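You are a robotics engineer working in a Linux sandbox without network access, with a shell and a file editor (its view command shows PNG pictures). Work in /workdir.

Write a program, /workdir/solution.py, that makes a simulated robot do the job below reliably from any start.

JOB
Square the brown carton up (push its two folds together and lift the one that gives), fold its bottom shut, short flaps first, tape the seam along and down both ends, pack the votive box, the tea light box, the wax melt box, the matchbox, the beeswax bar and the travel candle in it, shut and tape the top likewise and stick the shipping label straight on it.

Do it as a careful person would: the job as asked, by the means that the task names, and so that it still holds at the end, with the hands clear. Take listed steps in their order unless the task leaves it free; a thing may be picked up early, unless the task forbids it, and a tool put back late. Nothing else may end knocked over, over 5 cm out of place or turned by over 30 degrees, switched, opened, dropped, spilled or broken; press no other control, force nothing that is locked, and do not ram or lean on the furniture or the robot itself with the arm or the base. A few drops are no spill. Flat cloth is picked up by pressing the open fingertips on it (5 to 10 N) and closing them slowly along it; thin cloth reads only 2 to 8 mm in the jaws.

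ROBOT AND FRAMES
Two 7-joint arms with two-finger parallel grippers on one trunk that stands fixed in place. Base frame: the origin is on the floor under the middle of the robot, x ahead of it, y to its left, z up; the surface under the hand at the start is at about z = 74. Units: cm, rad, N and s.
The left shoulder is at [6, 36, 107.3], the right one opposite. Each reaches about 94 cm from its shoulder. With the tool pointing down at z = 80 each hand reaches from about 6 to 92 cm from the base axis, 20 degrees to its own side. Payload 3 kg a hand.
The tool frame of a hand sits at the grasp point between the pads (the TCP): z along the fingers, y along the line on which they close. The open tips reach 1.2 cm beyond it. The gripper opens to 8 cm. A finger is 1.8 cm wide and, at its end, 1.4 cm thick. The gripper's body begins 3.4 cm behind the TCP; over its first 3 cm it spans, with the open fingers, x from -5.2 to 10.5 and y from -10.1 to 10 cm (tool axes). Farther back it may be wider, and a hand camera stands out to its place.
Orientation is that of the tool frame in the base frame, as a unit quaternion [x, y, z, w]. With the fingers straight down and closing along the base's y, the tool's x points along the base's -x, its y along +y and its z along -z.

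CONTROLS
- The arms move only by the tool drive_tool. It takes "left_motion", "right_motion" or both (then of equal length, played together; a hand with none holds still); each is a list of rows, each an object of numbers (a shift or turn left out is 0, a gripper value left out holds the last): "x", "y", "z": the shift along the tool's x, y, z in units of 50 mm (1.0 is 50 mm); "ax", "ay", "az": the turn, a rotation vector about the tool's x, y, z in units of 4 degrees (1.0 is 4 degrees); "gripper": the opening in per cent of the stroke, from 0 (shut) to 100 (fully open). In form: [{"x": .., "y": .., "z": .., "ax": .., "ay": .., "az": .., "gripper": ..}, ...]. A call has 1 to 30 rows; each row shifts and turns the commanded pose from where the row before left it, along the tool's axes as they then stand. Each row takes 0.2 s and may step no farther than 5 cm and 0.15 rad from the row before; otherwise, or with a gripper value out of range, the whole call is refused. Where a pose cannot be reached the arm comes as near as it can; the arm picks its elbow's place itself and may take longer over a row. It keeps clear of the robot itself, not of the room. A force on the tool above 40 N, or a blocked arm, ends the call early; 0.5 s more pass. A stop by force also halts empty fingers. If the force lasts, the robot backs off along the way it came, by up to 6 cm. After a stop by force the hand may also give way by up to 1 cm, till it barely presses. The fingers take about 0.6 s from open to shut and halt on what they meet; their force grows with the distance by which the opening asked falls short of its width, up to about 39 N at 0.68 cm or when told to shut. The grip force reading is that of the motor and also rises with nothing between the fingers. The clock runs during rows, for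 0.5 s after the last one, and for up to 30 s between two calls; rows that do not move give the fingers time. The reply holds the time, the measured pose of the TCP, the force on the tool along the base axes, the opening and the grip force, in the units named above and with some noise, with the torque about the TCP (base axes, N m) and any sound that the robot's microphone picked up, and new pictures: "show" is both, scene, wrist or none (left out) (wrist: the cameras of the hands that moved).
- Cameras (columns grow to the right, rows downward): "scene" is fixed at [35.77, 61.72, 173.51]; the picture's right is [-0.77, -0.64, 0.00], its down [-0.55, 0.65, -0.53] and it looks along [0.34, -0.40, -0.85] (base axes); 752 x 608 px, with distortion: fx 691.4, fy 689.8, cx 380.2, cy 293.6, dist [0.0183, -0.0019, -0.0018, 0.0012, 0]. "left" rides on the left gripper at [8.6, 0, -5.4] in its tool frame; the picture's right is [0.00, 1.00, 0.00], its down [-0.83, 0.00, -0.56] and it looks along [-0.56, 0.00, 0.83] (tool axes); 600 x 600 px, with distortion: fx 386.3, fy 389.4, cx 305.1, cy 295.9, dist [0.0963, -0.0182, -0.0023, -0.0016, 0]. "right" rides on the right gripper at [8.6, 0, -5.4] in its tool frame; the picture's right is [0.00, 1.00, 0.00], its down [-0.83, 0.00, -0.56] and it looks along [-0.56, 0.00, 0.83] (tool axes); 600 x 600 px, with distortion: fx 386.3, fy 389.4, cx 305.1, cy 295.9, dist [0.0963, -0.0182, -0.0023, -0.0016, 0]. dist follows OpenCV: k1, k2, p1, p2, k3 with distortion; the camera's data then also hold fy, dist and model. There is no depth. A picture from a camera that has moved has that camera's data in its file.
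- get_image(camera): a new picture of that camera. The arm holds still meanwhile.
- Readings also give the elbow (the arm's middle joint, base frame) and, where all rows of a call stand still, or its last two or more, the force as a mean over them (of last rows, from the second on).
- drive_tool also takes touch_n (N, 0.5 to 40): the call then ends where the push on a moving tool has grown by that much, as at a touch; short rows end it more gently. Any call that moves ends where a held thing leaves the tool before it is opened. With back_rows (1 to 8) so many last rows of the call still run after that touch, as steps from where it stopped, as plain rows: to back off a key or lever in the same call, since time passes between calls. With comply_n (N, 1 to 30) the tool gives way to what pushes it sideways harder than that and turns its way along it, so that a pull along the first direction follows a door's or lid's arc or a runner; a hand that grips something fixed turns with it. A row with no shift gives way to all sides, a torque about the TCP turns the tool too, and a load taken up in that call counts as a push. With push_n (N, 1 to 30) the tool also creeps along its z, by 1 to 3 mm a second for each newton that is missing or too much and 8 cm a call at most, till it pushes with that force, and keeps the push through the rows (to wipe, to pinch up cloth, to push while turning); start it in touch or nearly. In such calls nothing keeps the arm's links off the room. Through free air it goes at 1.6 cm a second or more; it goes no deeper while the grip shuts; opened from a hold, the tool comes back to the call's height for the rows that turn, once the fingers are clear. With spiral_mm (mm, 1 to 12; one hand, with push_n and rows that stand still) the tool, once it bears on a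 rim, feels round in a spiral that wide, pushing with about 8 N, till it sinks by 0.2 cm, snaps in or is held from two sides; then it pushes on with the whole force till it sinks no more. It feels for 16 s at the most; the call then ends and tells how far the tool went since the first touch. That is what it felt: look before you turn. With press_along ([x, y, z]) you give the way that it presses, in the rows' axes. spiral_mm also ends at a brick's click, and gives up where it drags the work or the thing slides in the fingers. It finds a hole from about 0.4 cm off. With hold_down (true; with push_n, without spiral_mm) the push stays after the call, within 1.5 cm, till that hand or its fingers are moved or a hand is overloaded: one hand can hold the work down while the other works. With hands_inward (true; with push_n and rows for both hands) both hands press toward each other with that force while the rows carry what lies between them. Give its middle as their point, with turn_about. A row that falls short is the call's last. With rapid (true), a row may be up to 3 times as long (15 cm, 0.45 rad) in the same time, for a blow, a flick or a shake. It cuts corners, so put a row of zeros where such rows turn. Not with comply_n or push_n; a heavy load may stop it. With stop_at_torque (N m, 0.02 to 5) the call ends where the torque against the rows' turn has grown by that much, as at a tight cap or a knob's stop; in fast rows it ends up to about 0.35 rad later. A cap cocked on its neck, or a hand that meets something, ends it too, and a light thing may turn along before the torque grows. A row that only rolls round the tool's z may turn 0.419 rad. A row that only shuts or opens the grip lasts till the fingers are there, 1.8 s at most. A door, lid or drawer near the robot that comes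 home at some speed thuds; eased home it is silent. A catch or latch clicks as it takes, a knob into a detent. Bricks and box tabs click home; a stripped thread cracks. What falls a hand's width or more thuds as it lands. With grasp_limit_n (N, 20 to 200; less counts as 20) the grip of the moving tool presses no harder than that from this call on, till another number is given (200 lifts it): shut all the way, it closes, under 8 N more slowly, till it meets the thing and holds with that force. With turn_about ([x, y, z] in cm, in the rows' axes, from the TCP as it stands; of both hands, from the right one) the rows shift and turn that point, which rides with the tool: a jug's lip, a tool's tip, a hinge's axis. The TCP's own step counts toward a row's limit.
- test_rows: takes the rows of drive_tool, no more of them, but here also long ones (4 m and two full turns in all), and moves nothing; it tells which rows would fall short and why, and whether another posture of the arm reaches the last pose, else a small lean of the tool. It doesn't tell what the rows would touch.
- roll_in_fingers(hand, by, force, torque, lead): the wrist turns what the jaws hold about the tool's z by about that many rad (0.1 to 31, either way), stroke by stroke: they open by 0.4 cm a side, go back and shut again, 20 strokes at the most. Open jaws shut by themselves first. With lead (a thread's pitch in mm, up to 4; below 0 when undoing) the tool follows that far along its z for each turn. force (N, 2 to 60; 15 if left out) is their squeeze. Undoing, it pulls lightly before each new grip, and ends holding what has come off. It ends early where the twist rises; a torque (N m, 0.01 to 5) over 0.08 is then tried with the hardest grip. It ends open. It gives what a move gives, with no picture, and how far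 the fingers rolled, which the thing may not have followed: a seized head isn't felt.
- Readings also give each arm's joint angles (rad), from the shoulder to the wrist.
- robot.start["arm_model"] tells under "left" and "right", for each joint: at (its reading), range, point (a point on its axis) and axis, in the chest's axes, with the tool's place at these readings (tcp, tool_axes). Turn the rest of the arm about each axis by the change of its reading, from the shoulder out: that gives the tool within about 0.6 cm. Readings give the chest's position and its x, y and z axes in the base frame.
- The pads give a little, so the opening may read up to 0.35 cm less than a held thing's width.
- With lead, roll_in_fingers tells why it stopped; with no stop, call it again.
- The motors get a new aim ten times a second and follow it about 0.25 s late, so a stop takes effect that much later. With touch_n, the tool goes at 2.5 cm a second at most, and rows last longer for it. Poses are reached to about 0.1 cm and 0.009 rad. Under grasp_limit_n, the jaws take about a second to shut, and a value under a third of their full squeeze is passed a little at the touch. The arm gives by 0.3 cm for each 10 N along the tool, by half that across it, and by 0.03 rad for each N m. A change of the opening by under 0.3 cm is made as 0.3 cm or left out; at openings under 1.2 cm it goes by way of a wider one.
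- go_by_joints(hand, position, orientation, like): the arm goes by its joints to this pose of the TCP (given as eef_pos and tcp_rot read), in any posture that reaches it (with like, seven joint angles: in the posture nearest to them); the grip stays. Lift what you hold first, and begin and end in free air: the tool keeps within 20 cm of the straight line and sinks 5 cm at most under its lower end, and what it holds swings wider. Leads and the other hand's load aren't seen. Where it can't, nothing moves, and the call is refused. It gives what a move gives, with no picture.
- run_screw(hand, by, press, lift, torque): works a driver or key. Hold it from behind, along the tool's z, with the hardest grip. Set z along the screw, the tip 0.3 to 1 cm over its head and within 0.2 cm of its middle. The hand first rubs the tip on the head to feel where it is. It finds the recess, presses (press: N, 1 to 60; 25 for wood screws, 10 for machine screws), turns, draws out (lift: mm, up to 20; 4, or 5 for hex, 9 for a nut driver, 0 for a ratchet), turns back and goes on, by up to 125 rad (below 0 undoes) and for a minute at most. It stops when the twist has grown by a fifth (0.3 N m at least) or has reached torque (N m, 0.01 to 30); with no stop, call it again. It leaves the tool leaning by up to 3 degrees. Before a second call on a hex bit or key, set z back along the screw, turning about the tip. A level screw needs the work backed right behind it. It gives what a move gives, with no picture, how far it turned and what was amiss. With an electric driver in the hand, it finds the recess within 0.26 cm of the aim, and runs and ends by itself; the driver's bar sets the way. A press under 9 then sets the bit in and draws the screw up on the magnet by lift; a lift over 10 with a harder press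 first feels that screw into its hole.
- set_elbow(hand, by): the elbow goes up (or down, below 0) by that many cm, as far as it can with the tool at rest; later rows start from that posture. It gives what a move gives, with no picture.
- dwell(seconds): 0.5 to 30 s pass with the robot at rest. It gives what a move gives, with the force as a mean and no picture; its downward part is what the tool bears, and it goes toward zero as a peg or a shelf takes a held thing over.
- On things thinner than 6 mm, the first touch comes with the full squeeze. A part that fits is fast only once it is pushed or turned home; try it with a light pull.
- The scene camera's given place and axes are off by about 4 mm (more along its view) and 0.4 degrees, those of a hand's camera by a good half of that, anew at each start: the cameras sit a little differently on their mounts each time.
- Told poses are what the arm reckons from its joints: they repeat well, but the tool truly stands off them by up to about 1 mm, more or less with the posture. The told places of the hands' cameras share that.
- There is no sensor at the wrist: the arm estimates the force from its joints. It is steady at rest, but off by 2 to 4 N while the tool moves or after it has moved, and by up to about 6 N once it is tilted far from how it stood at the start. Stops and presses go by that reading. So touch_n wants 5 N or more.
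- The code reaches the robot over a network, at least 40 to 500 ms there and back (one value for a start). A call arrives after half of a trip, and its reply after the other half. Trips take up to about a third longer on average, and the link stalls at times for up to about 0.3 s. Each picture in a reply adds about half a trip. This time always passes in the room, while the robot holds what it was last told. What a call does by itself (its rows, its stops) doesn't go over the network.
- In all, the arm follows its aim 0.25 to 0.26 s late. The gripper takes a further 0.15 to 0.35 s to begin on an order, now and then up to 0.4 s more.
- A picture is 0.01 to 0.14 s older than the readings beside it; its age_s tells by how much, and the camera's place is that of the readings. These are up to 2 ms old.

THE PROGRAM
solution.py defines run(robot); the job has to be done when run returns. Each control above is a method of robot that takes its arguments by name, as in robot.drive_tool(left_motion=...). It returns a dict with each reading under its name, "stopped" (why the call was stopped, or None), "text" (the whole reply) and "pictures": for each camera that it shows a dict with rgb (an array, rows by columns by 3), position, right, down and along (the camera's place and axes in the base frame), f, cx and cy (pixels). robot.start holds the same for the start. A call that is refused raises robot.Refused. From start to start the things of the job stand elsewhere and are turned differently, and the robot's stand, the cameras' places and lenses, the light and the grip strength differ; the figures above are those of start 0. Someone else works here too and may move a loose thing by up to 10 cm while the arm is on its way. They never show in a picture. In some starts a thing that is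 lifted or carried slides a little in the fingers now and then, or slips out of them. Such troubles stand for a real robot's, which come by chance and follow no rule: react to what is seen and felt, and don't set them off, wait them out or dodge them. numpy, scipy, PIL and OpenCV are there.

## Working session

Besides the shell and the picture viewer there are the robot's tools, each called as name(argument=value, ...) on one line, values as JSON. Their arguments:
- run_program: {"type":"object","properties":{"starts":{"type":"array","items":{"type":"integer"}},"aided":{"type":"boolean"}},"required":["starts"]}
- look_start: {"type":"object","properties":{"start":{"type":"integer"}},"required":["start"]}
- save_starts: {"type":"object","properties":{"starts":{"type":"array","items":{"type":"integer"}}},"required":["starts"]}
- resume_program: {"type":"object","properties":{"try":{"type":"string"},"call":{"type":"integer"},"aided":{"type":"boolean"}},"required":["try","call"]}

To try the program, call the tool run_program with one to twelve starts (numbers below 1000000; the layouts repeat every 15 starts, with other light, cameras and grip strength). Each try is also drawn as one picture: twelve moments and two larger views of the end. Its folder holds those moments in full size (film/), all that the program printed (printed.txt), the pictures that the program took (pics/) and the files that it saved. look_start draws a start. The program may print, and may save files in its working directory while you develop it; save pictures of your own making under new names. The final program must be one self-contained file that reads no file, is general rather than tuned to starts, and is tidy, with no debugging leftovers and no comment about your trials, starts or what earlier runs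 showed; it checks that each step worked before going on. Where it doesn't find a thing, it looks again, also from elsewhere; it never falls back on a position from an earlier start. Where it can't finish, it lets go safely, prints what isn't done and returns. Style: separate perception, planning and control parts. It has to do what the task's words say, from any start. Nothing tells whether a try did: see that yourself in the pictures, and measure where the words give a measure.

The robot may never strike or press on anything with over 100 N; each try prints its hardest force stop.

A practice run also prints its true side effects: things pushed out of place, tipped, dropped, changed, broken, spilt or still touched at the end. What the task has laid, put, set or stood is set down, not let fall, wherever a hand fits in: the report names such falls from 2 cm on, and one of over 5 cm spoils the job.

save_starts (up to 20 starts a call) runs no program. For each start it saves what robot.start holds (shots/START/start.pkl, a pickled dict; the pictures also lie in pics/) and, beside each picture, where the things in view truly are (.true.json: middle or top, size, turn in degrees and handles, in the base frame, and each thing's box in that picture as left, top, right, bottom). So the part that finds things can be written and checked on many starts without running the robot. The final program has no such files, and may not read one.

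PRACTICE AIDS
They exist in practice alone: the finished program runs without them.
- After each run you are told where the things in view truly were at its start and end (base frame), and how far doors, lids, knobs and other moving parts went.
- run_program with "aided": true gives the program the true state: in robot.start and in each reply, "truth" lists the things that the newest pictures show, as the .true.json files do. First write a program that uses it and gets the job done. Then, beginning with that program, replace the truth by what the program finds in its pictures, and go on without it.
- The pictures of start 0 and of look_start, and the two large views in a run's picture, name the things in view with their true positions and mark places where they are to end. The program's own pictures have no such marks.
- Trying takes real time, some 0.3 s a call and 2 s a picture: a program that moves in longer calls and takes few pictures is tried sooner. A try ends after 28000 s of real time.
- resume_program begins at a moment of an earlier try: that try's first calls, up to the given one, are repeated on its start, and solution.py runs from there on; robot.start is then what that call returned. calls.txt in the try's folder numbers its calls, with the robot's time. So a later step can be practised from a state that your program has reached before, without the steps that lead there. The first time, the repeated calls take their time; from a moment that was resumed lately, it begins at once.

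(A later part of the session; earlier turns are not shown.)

```bash
cd /workdir; ls; ls dev runs; cat solution.py; cat dev/core.py
```

```text
dev
pics
runs
shots
solution.py
start0
dev:
__pycache__
core.py
dbg.py
kin.py
lib.py
m.png
m2.png
mont.py
steps.py
sum.py
t.py

runs:
002_start1
003_start1
004_start1
005_start1
006_start1
007_start1
008_start1
009_start1
010_start1
011_start1
012_start1
013_start1
014_start1
015_start1
016_start1
import sys
sys.path.insert(0,'/workdir/dev')
from steps import *
@guarded
def run(a):
    open_folds(a,np.array([73,7,74.35]),X,-2,-5)
import math

import cv2
import numpy as np
from scipy.spatial.transform import Rotation

X, Y, Z = np.eye(3)
LEFT, RIGHT = "left", "right"
TABLE = 74.0
TIP = 1.2


class Failed(Exception):
    """A step of the job could not be done."""


def unit(v):
    v = np.asarray(v, float)
    return v / np.linalg.norm(v)


def rot(axis, degrees):
    return Rotation.from_rotvec(unit(axis) * math.radians(degrees)).as_matrix()


def sin(degrees):
    return math.sin(math.radians(degrees))


def cos(degrees):
    return math.cos(math.radians(degrees))


def heading(degrees):
    return np.array([cos(degrees), sin(degrees), 0.0])


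def bearing(v):
    return math.degrees(math.atan2(v[1], v[0]))


def wrap(degrees, period=360.0):
    return (degrees + period / 2) % period - period / 2


def ramp(value, start, end):
    return float(np.clip((value - start) / (end - start), 0, 1))


def tool_axes(fingers, camera):
    """Tool frame with the fingers along one vector and the camera toward another."""
    z = unit(fingers)
    x = unit(camera - z * (z @ camera))
    return np.column_stack([x, np.cross(z, x), z])


def turn_between(a, b):
    return math.degrees(Rotation.from_matrix(a.T @ b).magnitude())


DOWN = tool_axes(-Z, -X)


class Pose:
    """A place p and an orientation R in the base frame, optionally with a jaw opening."""

    def __init__(self, p, R, jaw=None):
        self.p, self.R, self.jaw = np.asarray(p, float), R, jaw

    @staticmethod
    def placing(local, point, R, jaw=None):
        """The pose that has orientation R and puts its own point `local` at `point`."""
        return Pose(np.asarray(point, float) - R @ np.asarray(local, float), R, jaw)

    def at(self, *local):
        return self.p + self.R @ np.array(local, float)

    def local(self, point):
        return (np.asarray(point, float) - self.p) @ self.R

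    def shifted(self, by):
        return Pose(self.p + by, self.R, self.jaw)

    def turned(self, axis, degrees, about):
        Q = rot(axis, degrees)
        return Pose(about + Q @ (self.p - about), Q @ self.R, self.jaw)

    def opened(self, jaw):
        return Pose(self.p, self.R, jaw)

    def __mul__(self, other):
        return Pose(self.p + self.R @ other.p, self.R @ other.R, other.jaw)

    def inverse(self):
        return Pose(-self.p @ self.R, self.R.T)


def between(a, b, share):
    spin = Rotation.from_matrix(a.R.T @ b.R).as_rotvec()
    return Pose(a.p + (b.p - a.p) * share, a.R @ Rotation.from_rotvec(spin * share).as_matrix(), b.jaw)


class Stopped(Failed):
    """A move ended early."""


class Arms:
    """Pose-level control of both hands on top of drive_tool."""

    def __init__(self, robot):
        self.robot, self.reply = robot, robot.start
        self.aim = {hand: self.pose(hand) for hand in (LEFT, RIGHT)}

    def pose(self, hand):
        return Pose(self.reply[hand + "_eef_pos"], Rotation.from_quat(self.reply[hand + "_tcp_rot"]).as_matrix())

    def force(self, hand):
        return np.array(self.reply[hand + "_force"], float)

    def jaw(self, hand):
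        return self.reply[hand + "_gripper_width"]

    def joints(self, hand):
        return np.array(self.reply[hand + "_joint angles"], float)

    def forget_aim(self, hand):
        self.aim[hand] = self.pose(hand)

    def _rows(self, hand, poses):
        rows, last = [], self.aim[hand]
        for pose in poses:
            shift = last.local(pose.p) / 5
            spin = Rotation.from_matrix(last.R.T @ pose.R).as_rotvec() / math.radians(4)
            row = dict(zip(("x", "y", "z", "ax", "ay", "az"), map(float, np.r_[shift, spin])))
            if pose.jaw is not None:
                row["gripper"] = float(np.clip(pose.jaw * 12.5, 0, 100))
            rows.append(row)
            last = pose
        return rows

    def _fill(self, ways, step, turn):
        """Subdivide the hands' waypoints alike, so that no row is longer than asked."""
        count = max(map(len, ways.values()))
        filled, last = {hand: [] for hand in ways}, dict(self.aim)
        for k in range(count):
            goal = {hand: way[min(k, len(way) - 1)] for hand, way in ways.items()}
            rows = max(math.ceil(max(np.linalg.norm(goal[h].p - last[h].p) / step,
                                     turn_between(last[h].R, goal[h].R) / turn, 1) - 1e-6) for h in ways)
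            for hand in ways:
                filled[hand] += [between(last[hand], goal[hand], (i + 1) / rows) for i in range(rows)]
            last = goal
        return filled

    def follow(self, ways, step=4.0, turn=7.5, **options):
        """Drive each hand through its waypoints; gives why it stopped early, or None."""
        ways = self._fill(ways, step, turn)
        for first in range(0, len(next(iter(ways.values()))), 30):
            part = {hand: way[first:first + 30] for hand, way in ways.items()}
            self.reply = self.robot.drive_tool(**{h + "_motion": self._rows(h, w) for h, w in part.items()}, **options)
            for hand, way in part.items():
                self.aim[hand] = Pose(way[-1].p, way[-1].R)
                if self.reply["stopped"] or "push_n" in options:
                    self.forget_aim(hand)
            if self.reply["stopped"]:
                return self.reply["stopped"]
        return None

    def drive(self, ways, **options):
        """As follow, where a stop is a failure."""
        why = self.follow(ways, **options)
        if why:
            raise Stopped(why)

    def move(self, hand, *poses, **options):
        self.drive({hand: list(poses)}, **options)

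    def shift(self, hand, by, **options):
        self.move(hand, self.aim[hand].shifted(by), **options)

    def press(self, hand, poses, force, toward, **options):
        """Follow the poses while pushing in a base-frame direction."""
        along = [float(v) for v in self.aim[hand].R.T @ unit(toward)]
        self.move(hand, *poses, push_n=force, press_along=along, **options)

    def settle(self, goals, tolerance=0.12):
        """In free air: take out what the hands still miss of their goals."""
        for hand in goals:
            self.forget_aim(hand)
        off = {h: [g] for h, g in goals.items()
               if np.linalg.norm(g.p - self.aim[h].p) > tolerance or turn_between(g.R, self.aim[h].R) > 0.6}
        if off:
            self.drive(off)
        for hand, goal in goals.items():
            if np.linalg.norm(goal.p - self.pose(hand).p) > 0.6 or turn_between(goal.R, self.pose(hand).R) > 3:
                self.forget_aim(hand)
                raise Stopped(f"the {hand} hand does not reach {np.round(goal.p)}")

    def travel(self, ways, **options):
        """A move through free air that ends exactly at its goals."""
        self.drive(ways, **options)
        self.settle({hand: way[-1] for hand, way in ways.items()})

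    def set_jaw(self, hand, width, **options):
        self.follow({hand: [self.aim[hand].opened(width)]}, **options)

    def rest(self, seconds=0.5):
        self.reply = self.robot.dwell(seconds=seconds)

    def picture(self, camera):
        self.reply = self.robot.get_image(camera=camera)
        return self.reply["pictures"][camera]
```

```bash
cd /workdir; cat dev/steps.py dev/dbg.py dev/lib.py dev/kin.py dev/mont.py
```

```text
from core import *
from dbg import *

LONG, SHORT, DEPTH, FLAP, CARD = 22.0, 16.0, 10.2, 8.0, 0.35


def open_folds(arms, hinge, axis, lane=0.0, slide=0.0):
    """hinge: middle of the crease between front and right wall; axis: along the tube, bottom to top."""
    across = np.cross(Z, axis)
    base = hinge * [1, 1, 0] + lane * axis
    stop = Pose(base + (LONG + 1.5) * across + (TABLE + TIP + 0.1) * Z, tool_axes(-Z, across), 0)
    push = Pose(base - (SHORT + 1.5) * across + (TABLE + TIP + 0.15) * Z, tool_axes(-Z, -across), 0)
    arms.travel({LEFT: [stop.shifted(20 * Z), stop.shifted(3 * Z)], RIGHT: [push.shifted(20 * Z), push.shifted(3 * Z)]})
    arms.drive({LEFT: [stop], RIGHT: [push]}, step=1)
    arms.shift(RIGHT, 1.2 * across, step=0.5)
    arms.press(RIGHT, [arms.aim[RIGHT]] * 12, 29, across)
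    arms.press(RIGHT, [arms.aim[RIGHT].shifted(2 * Z)], 29, across, step=0.15)
    ang(arms, 'gave')

    def swing(start, end, force):
        def fold(angle):
            return SHORT * (sin(angle) * Z - cos(angle) * across)
        here = arms.aim[RIGHT]
        way = [here.shifted(fold(a) - fold(start)) for a in np.linspace(start, end, int(abs(end - start) / 2) + 2)[1:]]
        if force:
            arms.press(RIGHT, way, force, across)
        else:
            arms.move(RIGHT, *way)
        ang(arms, end)

    swing(8.5, 22, 16)
    swing(22, 46, 9)
    arms.shift(LEFT, 0.3 * Z, step=0.2)
    by = slide * axis - 12 * across
    arms.drive({hand: [arms.aim[hand].shifted(by)] for hand in (LEFT, RIGHT)}, step=1)
    ang(arms, 'shift')
    corner = arms.aim[LEFT].at(-0.9, 0, TIP)
    arms.move(LEFT, *[arms.aim[LEFT].turned(axis, -t, corner).shifted(max(0, 1.8 * sin(t) - 0.25) * Z - 1.2 * sin(t) * across)
                      for t in np.linspace(4, 28, 7)])
    ang(arms, 'tilt')
    swing(48, 80, 8)
    swing(80, 92, None)
    here = arms.aim[RIGHT]
    swing(92, 60, None)
    swing(60, 46, None)
    arms.shift(RIGHT, 6 * Z - 3 * across)
    ang(arms, 'released')
from core import *
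import traceback
def things(r):
    T=r.get('truth',[]); return {t['name']:t for t in (T['things'] if isinstance(T,dict) else T)}
def rep(a,tag=''):
    o=[f"[{tag}]"]
    for h in (LEFT,RIGHT):
        P=a.pose(h); F=a.force(h); p=P.p
        o.append(f"{h[0].upper()} {p[0]:.1f},{p[1]:.1f},{p[2]:.1f} e{np.linalg.norm(p-a.aim[h].p):.1f}/{turn_between(P.R,a.aim[h].R):.0f} F{F[0]:.0f},{F[1]:.0f},{F[2]:.0f} w{a.jaw(h):.1f}")
    print(' '.join(o),[l[:90] for l in a.reply['text'].split('\n') if not l.startswith(('left','right','chest','clock','stops so far','taken'))] or '')
def ang(a,tag='',cams=('scene',),r=True):
    if r: rep(a,tag)
    seen={}
    for c in cams: a.picture(c); seen.update(things(a.reply))
    o=[]
    for n,t in seen.items():
        if 'now' in t:
            if ('wall' in n and 'back' not in n) or ('flap' in n and abs(t['now'])>1.5):
                o.append(''.join(w[0] if w not in('back','bottom') else w[:2] for w in n.split()[2:])+f"={t['now']:.0f}")
        elif n=='brown carton': o.append(f"C{t['centre']} y{t['yaw']:.0f} t{t['tilt']}")
    print('   ',' '.join(sorted(o))); return seen
def snap(a,cam,name):
    pic=a.picture(cam); cv2.imwrite(name+'.png',pic['rgb'][...,::-1]); return pic
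def guarded(f):
    def run(robot):
        a=Arms(robot)
        try: f(a)
        except Failed as e:
            print('FAILED',str(e)[:160],[f'{t.name}:{t.lineno}' for t in traceback.extract_tb(e.__traceback__)][1:-1]); ang(a,'fail')
    return run
import numpy as np, cv2, math
from scipy.spatial.transform import Rotation as Rot
def unit(v):
    v=np.asarray(v,float); return v/np.linalg.norm(v)
def rot(axis,deg): return Rot.from_rotvec(unit(axis)*math.radians(deg)).as_matrix()
def frame(z,y=None,x=None):
    z=unit(z)
    if y is not None:
        y=np.asarray(y,float); y=unit(y-z*(y@z)); x=np.cross(y,z)
    else:
        x=np.asarray(x,float); x=unit(x-z*(x@z)); y=np.cross(z,x)
    return np.column_stack([x,y,z])
DOWN=frame([0,0,-1],y=[0,1,0])
def look_pose(cam,target,up):
    along=unit(np.subtract(target,cam)); up=np.asarray(up,float)
    down=-unit(up-along*(up@along)); right=np.cross(down,along)
    C=np.column_stack([right,down,along]); Ct=np.array([[0,1,0],[-0.83,0,-0.56],[-0.56,0,0.83]]).T
    Ct/=np.linalg.norm(Ct,axis=0)
    R=C@Ct.T
    return np.asarray(cam,float)-R@np.array([8.6,0,-5.4]),R
class Bot:
    def __init__(s,robot):
        s.r=robot; s.last=robot.start; s.cmd={}; s.n=0
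        for h in ('left','right'): s.cmd[h]=s.pose(h)
    def pose(s,h): return np.array(s.last[h+'_eef_pos'],float),Rot.from_quat(s.last[h+'_tcp_rot']).as_matrix()
    def force(s,h): return np.array(s.last[h+'_force'],float)
    def rows(s,h,way):
        p,R=s.cmd[h]; out=[]
        for w in way:
            q,Q=w[0],w[1]
            d=R.T@(q-p)/5; a=Rot.from_matrix(R.T@Q).as_rotvec()/math.radians(4)
            row=dict(x=d[0],y=d[1],z=d[2],ax=a[0],ay=a[1],az=a[2]); row={k:float(v) for k,v in row.items()}
            if len(w)>2 and w[2] is not None: row['gripper']=float(np.clip(w[2]/8*100,0,100))
            out.append(row); p,R=q,Q
        return out
    def play(s,ways,show=None,**kw):
        n=max(len(w) for w in ways.values())
        ways={h:list(w)+[w[-1]]*(n-len(w)) for h,w in ways.items()}
        for i in range(0,n,30):
            a={h+'_motion':s.rows(h,w[i:i+30]) for h,w in ways.items()}
            if show and i+30>=n: a['show']=show
            s.last=s.r.drive_tool(**a,**kw)
            for h,w in ways.items(): s.cmd[h]=w[i:i+30][-1][:2]
            if s.last['stopped']:
                print('STOP',s.last['stopped'][:110])
                for h in ways: s.cmd[h]=s.pose(h)
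                break
            for h in ways:
                p,R=s.pose(h)
                if np.linalg.norm(p-s.cmd[h][0])>1.2 or Rot.from_matrix(R.T@s.cmd[h][1]).magnitude()>0.12:
                    print('SHORT',h,np.round(s.cmd[h][0],1),np.round(p,1),[l for l in s.last['text'].split('\n') if not l.startswith(('left','right','chest','clock'))]); s.cmd[h]=(p,R)
        return s.last
    def line(s,a,b,step=4.5,astep=0.14,g=None,n=None):
        (p,R),(q,Q)=a,b; q=np.asarray(q,float); v=Rot.from_matrix(R.T@Q).as_rotvec()
        n=n or max(1,math.ceil(np.linalg.norm(q-p)/step),math.ceil(np.linalg.norm(v)/astep))
        return [(p+(q-p)*k/n,R@Rot.from_rotvec(v*k/n).as_matrix(),g) for k in range(1,n+1)]
    def path(s,h,pts,step=4.5,astep=0.14,g=None):
        a=s.cmd[h]; out=[]
        for b in pts:
            b=(np.asarray(b[0],float),a[1] if b[1] is None else b[1]); out+=s.line(a,b,step,astep,g); a=b
        return out
    def move(s,h,p,R=None,step=4.5,g=None,**kw): return s.play({h:s.path(h,[(p,R)],step,g=g)},**kw)
    def grip(s,h,g,**kw): return s.play({h:[s.cmd[h]+(g,)]},**kw)
    def rep(s,tag=''):
        o=[f"[{tag}] t={s.last['clock']:.1f}"]
        for h in ('left','right'):
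            p,R=s.pose(h); e=p-s.cmd[h][0]; ea=np.degrees(Rot.from_matrix(R@s.cmd[h][1].T).magnitude())
            F=s.force(h); o.append(f"{h[0].upper()} {p[0]:.1f},{p[1]:.1f},{p[2]:.1f} e{np.linalg.norm(e):.1f}/{ea:.0f} F{F[0]:.0f},{F[1]:.0f},{F[2]:.0f} w{s.last[h+'_gripper_width']:.1f}")
        print(' '.join(o))
    def snap(s,cam,name):
        s.last_pic=s.r.get_image(camera=cam); pic=s.last_pic['pictures'][cam]
        cv2.imwrite(name+'.png',pic['rgb'][...,::-1]); return pic
import json
def load_pic(base):
    d=json.load(open(base+'.json')); d['rgb']=cv2.imread(base+'.png')[...,::-1].copy(); return d
def project(pic,P):
    P=np.asarray(P,float); d=P-np.array(pic['position']); z=d@np.array(pic['along'])
    z=np.where(z>0.1,z,np.nan); x=d@np.array(pic['right'])/z; y=d@np.array(pic['down'])/z
    k1,k2,p1,p2,k3=pic.get('dist',[0]*5); r=x*x+y*y; r=np.where(r<2.2,r,np.nan); g=1+k1*r+k2*r*r+k3*r**3
    return np.stack([pic['f']*(x*g+2*p1*x*y+p2*(r+2*x*x))+pic['cx'],pic.get('fy',pic['f'])*(y*g+p1*(r+2*y*y)+2*p2*x*y)+pic['cy']],-1)
def rays(pic,uv):
    K=np.array([[pic['f'],0,pic['cx']],[0,pic.get('fy',pic['f']),pic['cy']],[0,0,1]])
    n=cv2.undistortPoints(np.asarray(uv,float).reshape(-1,1,2),K,np.array(pic.get('dist',[0]*5),float)).reshape(-1,2)
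    return n[:,:1]*np.array(pic['right'])+n[:,1:]*np.array(pic['down'])+np.array(pic['along'])
def rectify(pic,o,u,v,ur,vr,res=20,grid=True):
    "plane o+a*u+b*v; a to the right, b upward"
    a=np.arange(ur[0],ur[1],1/res); b=np.arange(vr[1],vr[0],-1/res); A,B=np.meshgrid(a,b)
    uv=np.nan_to_num(project(pic,np.asarray(o,float)+A[...,None]*np.asarray(u,float)+B[...,None]*np.asarray(v,float)),nan=-9).astype(np.float32)
    im=cv2.remap(pic['rgb'],uv[...,0],uv[...,1],cv2.INTER_CUBIC)[...,::-1].copy()
    if grid:
        for x in range(math.ceil(ur[0]),int(ur[1])+1):
            for y in range(math.ceil(vr[0]),int(vr[1])+1):
                cv2.circle(im,(int((x-ur[0])*res),int((vr[1]-y)*res)),2 if x%5==0 and y%5==0 else 1,(0,255,0) if x%5==0 or y%5==0 else (255,255,0),-1)
        for x in range(math.ceil(ur[0]),int(ur[1])+1):
            if x%5==0: cv2.putText(im,str(x),(int((x-ur[0])*res),im.shape[0]-4),0,0.45,(0,0,255),1)
        for y in range(math.ceil(vr[0]),int(vr[1])+1):
            if y%5==0: cv2.putText(im,str(y),(2,int((vr[1]-y)*res)),0,0.45,(0,0,255),1)
    return im
def angles(b,cams=('scene',)):
    seen={}
    for c in cams:
        r=b.r.get_image(camera=c); T=r.get('truth',[])
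        for t in (T['things'] if isinstance(T,dict) else T): seen[t['name']]=t
    o=[]
    for n,t in seen.items():
        if 'now' in t: o.append(''.join(w[0] if w not in('back','bottom') else w[:2] for w in n.split()[2:])+f"={t['now']:.0f}") if ('wall' in n and 'back' not in n) or ('flap' in n and abs(t['now'])>1) else None
        elif n=='brown carton': o.append(f"C{t['centre']} y{t['yaw']:.0f} t{t['tilt']}")
    print('   ',' '.join(sorted(o))); return seen

Z=np.array([0,0,1.]);X=np.array([1.,0,0]);Y=np.array([0,1.,0])
def extra(b): return [l for l in b.last['text'].split('\n') if not l.startswith(('left_','right_','chest','clock'))]
ROLLER=np.array([14.2,-5.1,0]); GRIP=np.array([-4.2,-1.7,0])
def gunR(travel,th):
    t=unit(travel); th=math.radians(th)
    u=-math.cos(th)*t-math.sin(th)*Z; v=-math.sin(th)*t+math.cos(th)*Z
    return np.column_stack([u,v,np.cross(u,v)])
def tool(roller,G): return np.asarray(roller,float)+G@(GRIP-ROLLER),G@DOWN
def things(r):
    T=r.get('truth',[]); return {t['name']:t for t in (T['things'] if isinstance(T,dict) else T)}
import numpy as np, math
from scipy.spatial.transform import Rotation as Rot
def _exp(w,a):
    x,y,z=w; c,s=math.cos(a),math.sin(a); C=1-c
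    return np.array([[c+x*x*C,x*y*C-z*s,x*z*C+y*s],[y*x*C+z*s,c+y*y*C,y*z*C-x*s],[z*x*C-y*s,z*y*C+x*s,c+z*z*C]])
def logR(R):
    v=np.array([R[2,1]-R[1,2],R[0,2]-R[2,0],R[1,0]-R[0,1]])/2; s=np.linalg.norm(v); c=(np.trace(R)-1)/2
    if c<-0.9: return Rot.from_matrix(R).as_rotvec()
    return v if s<1e-9 else v/s*math.atan2(s,c)
class Arm:
    def __init__(s,start,h):
        m=start['arm_model'][h]; o=np.array(start['chest position'])
        s.q0=np.array(m['at']); s.lo,s.hi=np.array(m['range']).T
        s.P=np.array(m['point'])+o; s.A=np.array(m['axis']); s.A/=np.linalg.norm(s.A,axis=1)[:,None]
        s.tcp=np.array(m['tcp'])+o; s.R0=Rot.from_matrix(np.array(m['tool_axes']).T).as_matrix()
    def fk(s,q):
        R=np.eye(3); t=np.zeros(3); P=np.zeros((7,3)); A=np.zeros((7,3))
        for i in range(7):
            P[i]=R@s.P[i]+t; A[i]=R@s.A[i]
            E=_exp(s.A[i],q[i]-s.q0[i]); t=t+R@(s.P[i]-E@s.P[i]); R=R@E
        return R@s.tcp+t,R@s.R0,P,A
    def ik(s,p,R,q,margin=0.05,it=60,center=0.0):
        q=np.clip(np.array(q,float),s.lo+margin,s.hi-margin)
        for k in range(it):
            x,X,P,A=s.fk(q); e=np.r_[(p-x)/30,logR(R@X.T)]
            if np.linalg.norm(e)<5e-4 and (center==0 or k>it//2): break
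            J=np.vstack([np.cross(A,x-P).T/30,A.T]); free=np.ones(7,bool)
            for _ in range(3):
                Jf=J*free; G=Jf.T@np.linalg.inv(Jf@Jf.T+1e-3*np.eye(6)); d=G@e
                if center and k<it//2:
                    u=(q-(s.lo+s.hi)/2)/((s.hi-s.lo)/2); d+=(np.eye(7)-G@Jf)@(-center*u**5*free)
                bad=((q+d>s.hi-margin)&(d>0)|(q+d<s.lo+margin)&(d<0))&free&((q>s.hi-margin-1e-6)|(q<s.lo+margin+1e-6))
                if not bad.any(): break
                free&=~bad
            n=np.abs(d).max(); q=np.clip(q+d*min(1,0.3/max(n,1e-9)),s.lo+margin,s.hi-margin)
        x,X,P,A=s.fk(q)
        return q,np.linalg.norm(p-x),np.degrees(np.linalg.norm(logR(R@X.T)))
    def margin(s,q): return np.minimum(q-s.lo,s.hi-q)
import sys,cv2,numpy as np
# usage: mont.py cols width files...
cols=int(sys.argv[1]); W=int(sys.argv[2]); ims=[]
for f in sys.argv[3:]:
    crop=None
    if ':' in f: f,c=f.split(':'); crop=[int(v) for v in c.split(',')]
    im=cv2.imread(f)
    if crop: im=im[crop[1]:crop[3],crop[0]:crop[2]]
    im=cv2.resize(im,(W,int(im.shape[0]*W/im.shape[1])),interpolation=cv2.INTER_AREA if W<im.shape[1] else cv2.INTER_CUBIC)
    cv2.putText(im,f.split('/')[-1][:-4],(3,14),0,0.45,(0,255,255),1); ims.append(im)
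rows=[]
for i in range(0,len(ims),cols):
    r=ims[i:i+cols]; H=max(x.shape[0] for x in r); o=np.zeros((H,W*cols,3),np.uint8)
    for k,x in enumerate(r): o[:x.shape[0],k*W:(k+1)*W]=x
    rows.append(o)
cv2.imwrite('/workdir/dev/m.png',np.vstack(rows))
```

```bash
cd /workdir; ls runs/016_start1 runs/016_start1/pics runs/016_start1/film; cat runs/016_start1/calls.txt | cut -c1-150; python3 -c "
import json
d=json.load(open('shots/1/pics/'+sorted(__import__('os').listdir('shots/1/pics'))[0]))
" ; ls shots/1 shots/1/pics; cat shots/1/pics/*scene.true.json | head -c 5000
```

```text
runs/016_start1:
calls.txt
film
film.png
pics
printed.txt
solution.py

runs/016_start1/film:
00_0s.png
01_6s.png
02_15s.png
03_18s.png
04_22s.png
05_27s.png
06_35s.png
07_38s.png
08_43s.png
09_43s.png
10_49s.png
11_49s.png

runs/016_start1/pics:
000_left.json
000_left.png
000_right.json
000_right.png
000_scene.json
000_scene.png
008_scene.json
008_scene.png
010_scene.json
010_scene.png
012_scene.json
012_scene.png
015_scene.json
015_scene.png
017_scene.json
017_scene.png
019_scene.json
019_scene.png
021_scene.json
021_scene.png
024_scene.json
024_scene.png
026_scene.json
026_scene.png
028_scene.json
028_scene.png
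1 4.5 s drive_tool
2 6.1 s drive_tool
3 7.6 s drive_tool
4 10.8 s drive_tool
5 14.6 s drive_tool
6 15.0 s get_image
7 17.4 s drive_tool
8 17.9 s get_image
9 21.5 s drive_tool
10 21.9 s get_image
11 23.3 s drive_tool
12 26.9 s drive_tool
13 27.2 s get_image
14 29.6 s drive_tool
15 30.1 s get_image
16 34.5 s drive_tool
17 34.8 s get_image
18 37.2 s drive_tool
19 37.6 s get_image
20 42.8 s drive_tool
21 43.2 s get_image
22 45.9 s drive_tool
23 46.3 s get_image
24 48.4 s drive_tool
25 48.8 s get_image
shots/1:
pics
start.pkl

shots/1/pics:
000_left.json
000_left.png
000_left.true.json
000_right.json
000_right.png
000_right.true.json
000_scene.json
000_scene.png
000_scene.true.json
{"time_s": 0.0, "things": [{"name": "brown carton", "centre": [73.0, 18.0, 74.2], "size": [22.0, 10.1, 0.4], "yaw": -90.0, "tilt": 0, "foot_top_z": [74.0, 74.3]}, {"name": "votive box", "centre": [73.2, 57.1, 76.1], "size": [4.8, 4.8, 4.2], "yaw": 25.0, "tilt": 0, "foot_top_z": [74.0, 78.2], "box": [297, 68, 334, 103]}, {"name": "brown carton inside", "top": [68.5, 18.0, 82.3], "size": [20.8, 14.8], "yaw": -90.0}, {"name": "tea light box", "centre": [73.5, 46.4, 75.7], "size": [8.2, 4.2, 3.4], "yaw": -29.0, "tilt": 0, "foot_top_z": [74.0, 77.4], "box": [303, 101, 354, 136]}, {"name": "wax melt box", "centre": [85.4, 47.4, 75.4], "size": [8.5, 5.0, 2.8], "yaw": -173.0, "tilt": 0, "foot_top_z": [74.0, 76.8]}, {"name": "matchbox", "centre": [67.3, 34.0, 74.9], "size": [5.8, 3.8, 1.8], "yaw": -155.0, "tilt": 0, "foot_top_z": [74.0, 75.8], "box": [285, 151, 329, 182]}, {"name": "beeswax bar", "centre": [86.1, 36.8, 75.1], "size": [6.6, 3.0, 2.2], "yaw": -153.0, "tilt": 0, "foot_top_z": [74.0, 76.2]}, {"name": "travel candle", "centre": [65.2, 56.2, 75.8], "size": [5.5, 5.5, 3.7], "yaw": 12.0, "tilt": 0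, "foot_top_z": [74.0, 77.7], "box": [257, 79, 288, 97]}, {"name": "shipping label", "centre": [77.5, -34.0, 81.5], "size": [7.6, 11.4, 0.0], "yaw": -90.0, "tilt": 0, "foot_top_z": [81.4, 81.6], "box": [467, 440, 609, 535]}, {"name": "red tape gun", "centre": [73.9, -19.1, 76.9], "size": [30.7, 12.5, 5.8], "yaw": 10.0, "tilt": 0, "foot_top_z": [74.0, 79.8], "handles": [[65.0, -22.4, 76.9]], "box": [325, 337, 594, 475]}, {"name": "brown carton right bottom flap", "centre": [64.3, -1.0, 74.5], "handles": [[61.0, 1.6, 74.4]], "moves": "turns", "axis": [0.0, 1.0, -0.03], "pivot": [68.3, -1.0, 74.5], "now": -0.0, "shut_open": [90.0, 0.0], "box": [314, 357, 375, 370]}, {"name": "brown carton right wall", "centre": [73.0, -1.0, 74.5], "moves": "turns", "axis": [-1.0, 0.0, 0.0], "pivot": [73.0, 7.0, 74.3], "now": 2.0, "shut_open": [90.0, 0.0], "box": [378, 346, 440, 360]}, {"name": "brown carton back bottom flap", "centre": [63.9, 2.0, 75.1], "handles": [[60.6, -1.6, 75.1]], "moves": "turns", "axis": [0.0, -1.0, 0.0], "pivot": [67.9, 2.0, 75.1], "now": 0.0, "shut_open": [90.0, 0.0], "box": [282, 246, 374, 368]}, {"name": "brown carton back wall", "centre": [73.0, 2.0, 75.1], "moves": "turns", "axis": [-1.0, 0.0, 0.0], "pivot": [73.0, -9.0, 74.9], "now": 178.0, "shut_open": [90.0, 0.0], "box": [337, 233, 453, 358]}, {"name": "brown carton right top flap", "centre": [81.7, -1.0, 74.5], "handles": [[85.0, -1.0, 74.5]], "moves": "turns", "axis": [0.0, -1.0, 0.03], "pivot": [77.7, -1.0, 74.5], "now": -0.0, "shut_open": [90.0, 0.0], "box": [476, 330, 511, 338]}, {"name": "brown carton back top flap", "centre": [82.1, 2.0, 75.1], "handles": [[85.4, 2.0, 75.1]], "moves": "turns", "axis": [0.0, 1.0, 0.0], "pivot": [78.1, 2.0, 75.1], "now": 0.0, "shut_open": [90.0, 0.0], "box": [407, 226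, 514, 339]}]}
```

View /workdir/start0/pics/000_scene.png

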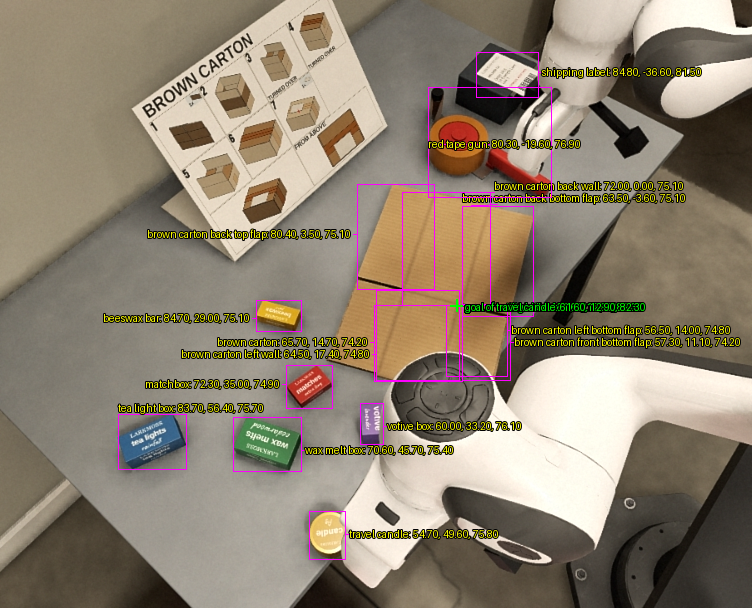

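```bash
cd /workdir; ls runs/002_start1 runs/002_start1/pics runs/003_start1 | head -60
```

```text
runs/002_start1:
calls.txt
film
film.png
gun_b.png
gun_top.png
label.png
nose_a.png
nose_top.png
pics
printed.txt
sc.png
sheet.png
solution.py

runs/002_start1/pics:
000_left.json
000_left.png
000_right.json
000_right.png
000_scene.json
000_scene.png
006_right.json
006_right.png
011_right.json
011_right.png
016_right.json
016_right.png
021_right.json
021_right.png
026_right.json
026_right.png
031_right.json
031_right.png
032_scene.json
032_scene.png

runs/003_start1:
calls.txt
film
film.png
h0.png
h1.png
h2.png
nose1.png
nose2.png
nose3.png
pics
printed.txt
solution.py
```

View /workdir/runs/016_start1/film/11_49s.png

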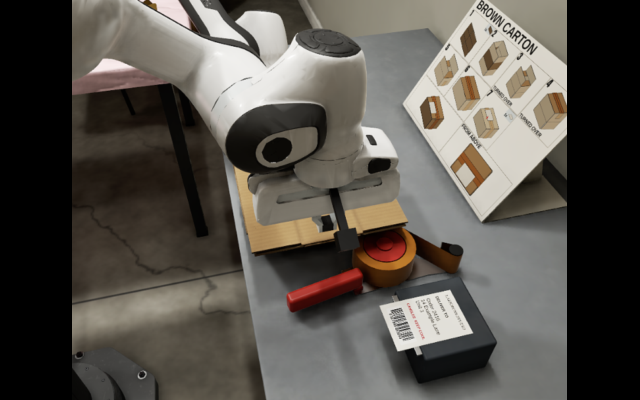

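```bash
cd /workdir; python3 dev/mont.py 2 800 runs/002_start1/sheet.png:50,50,550,550 runs/002_start1/gun_top.png runs/002_start1/nose_top.png runs/002_start1/nose_a.png
```

```text
(no output)
```

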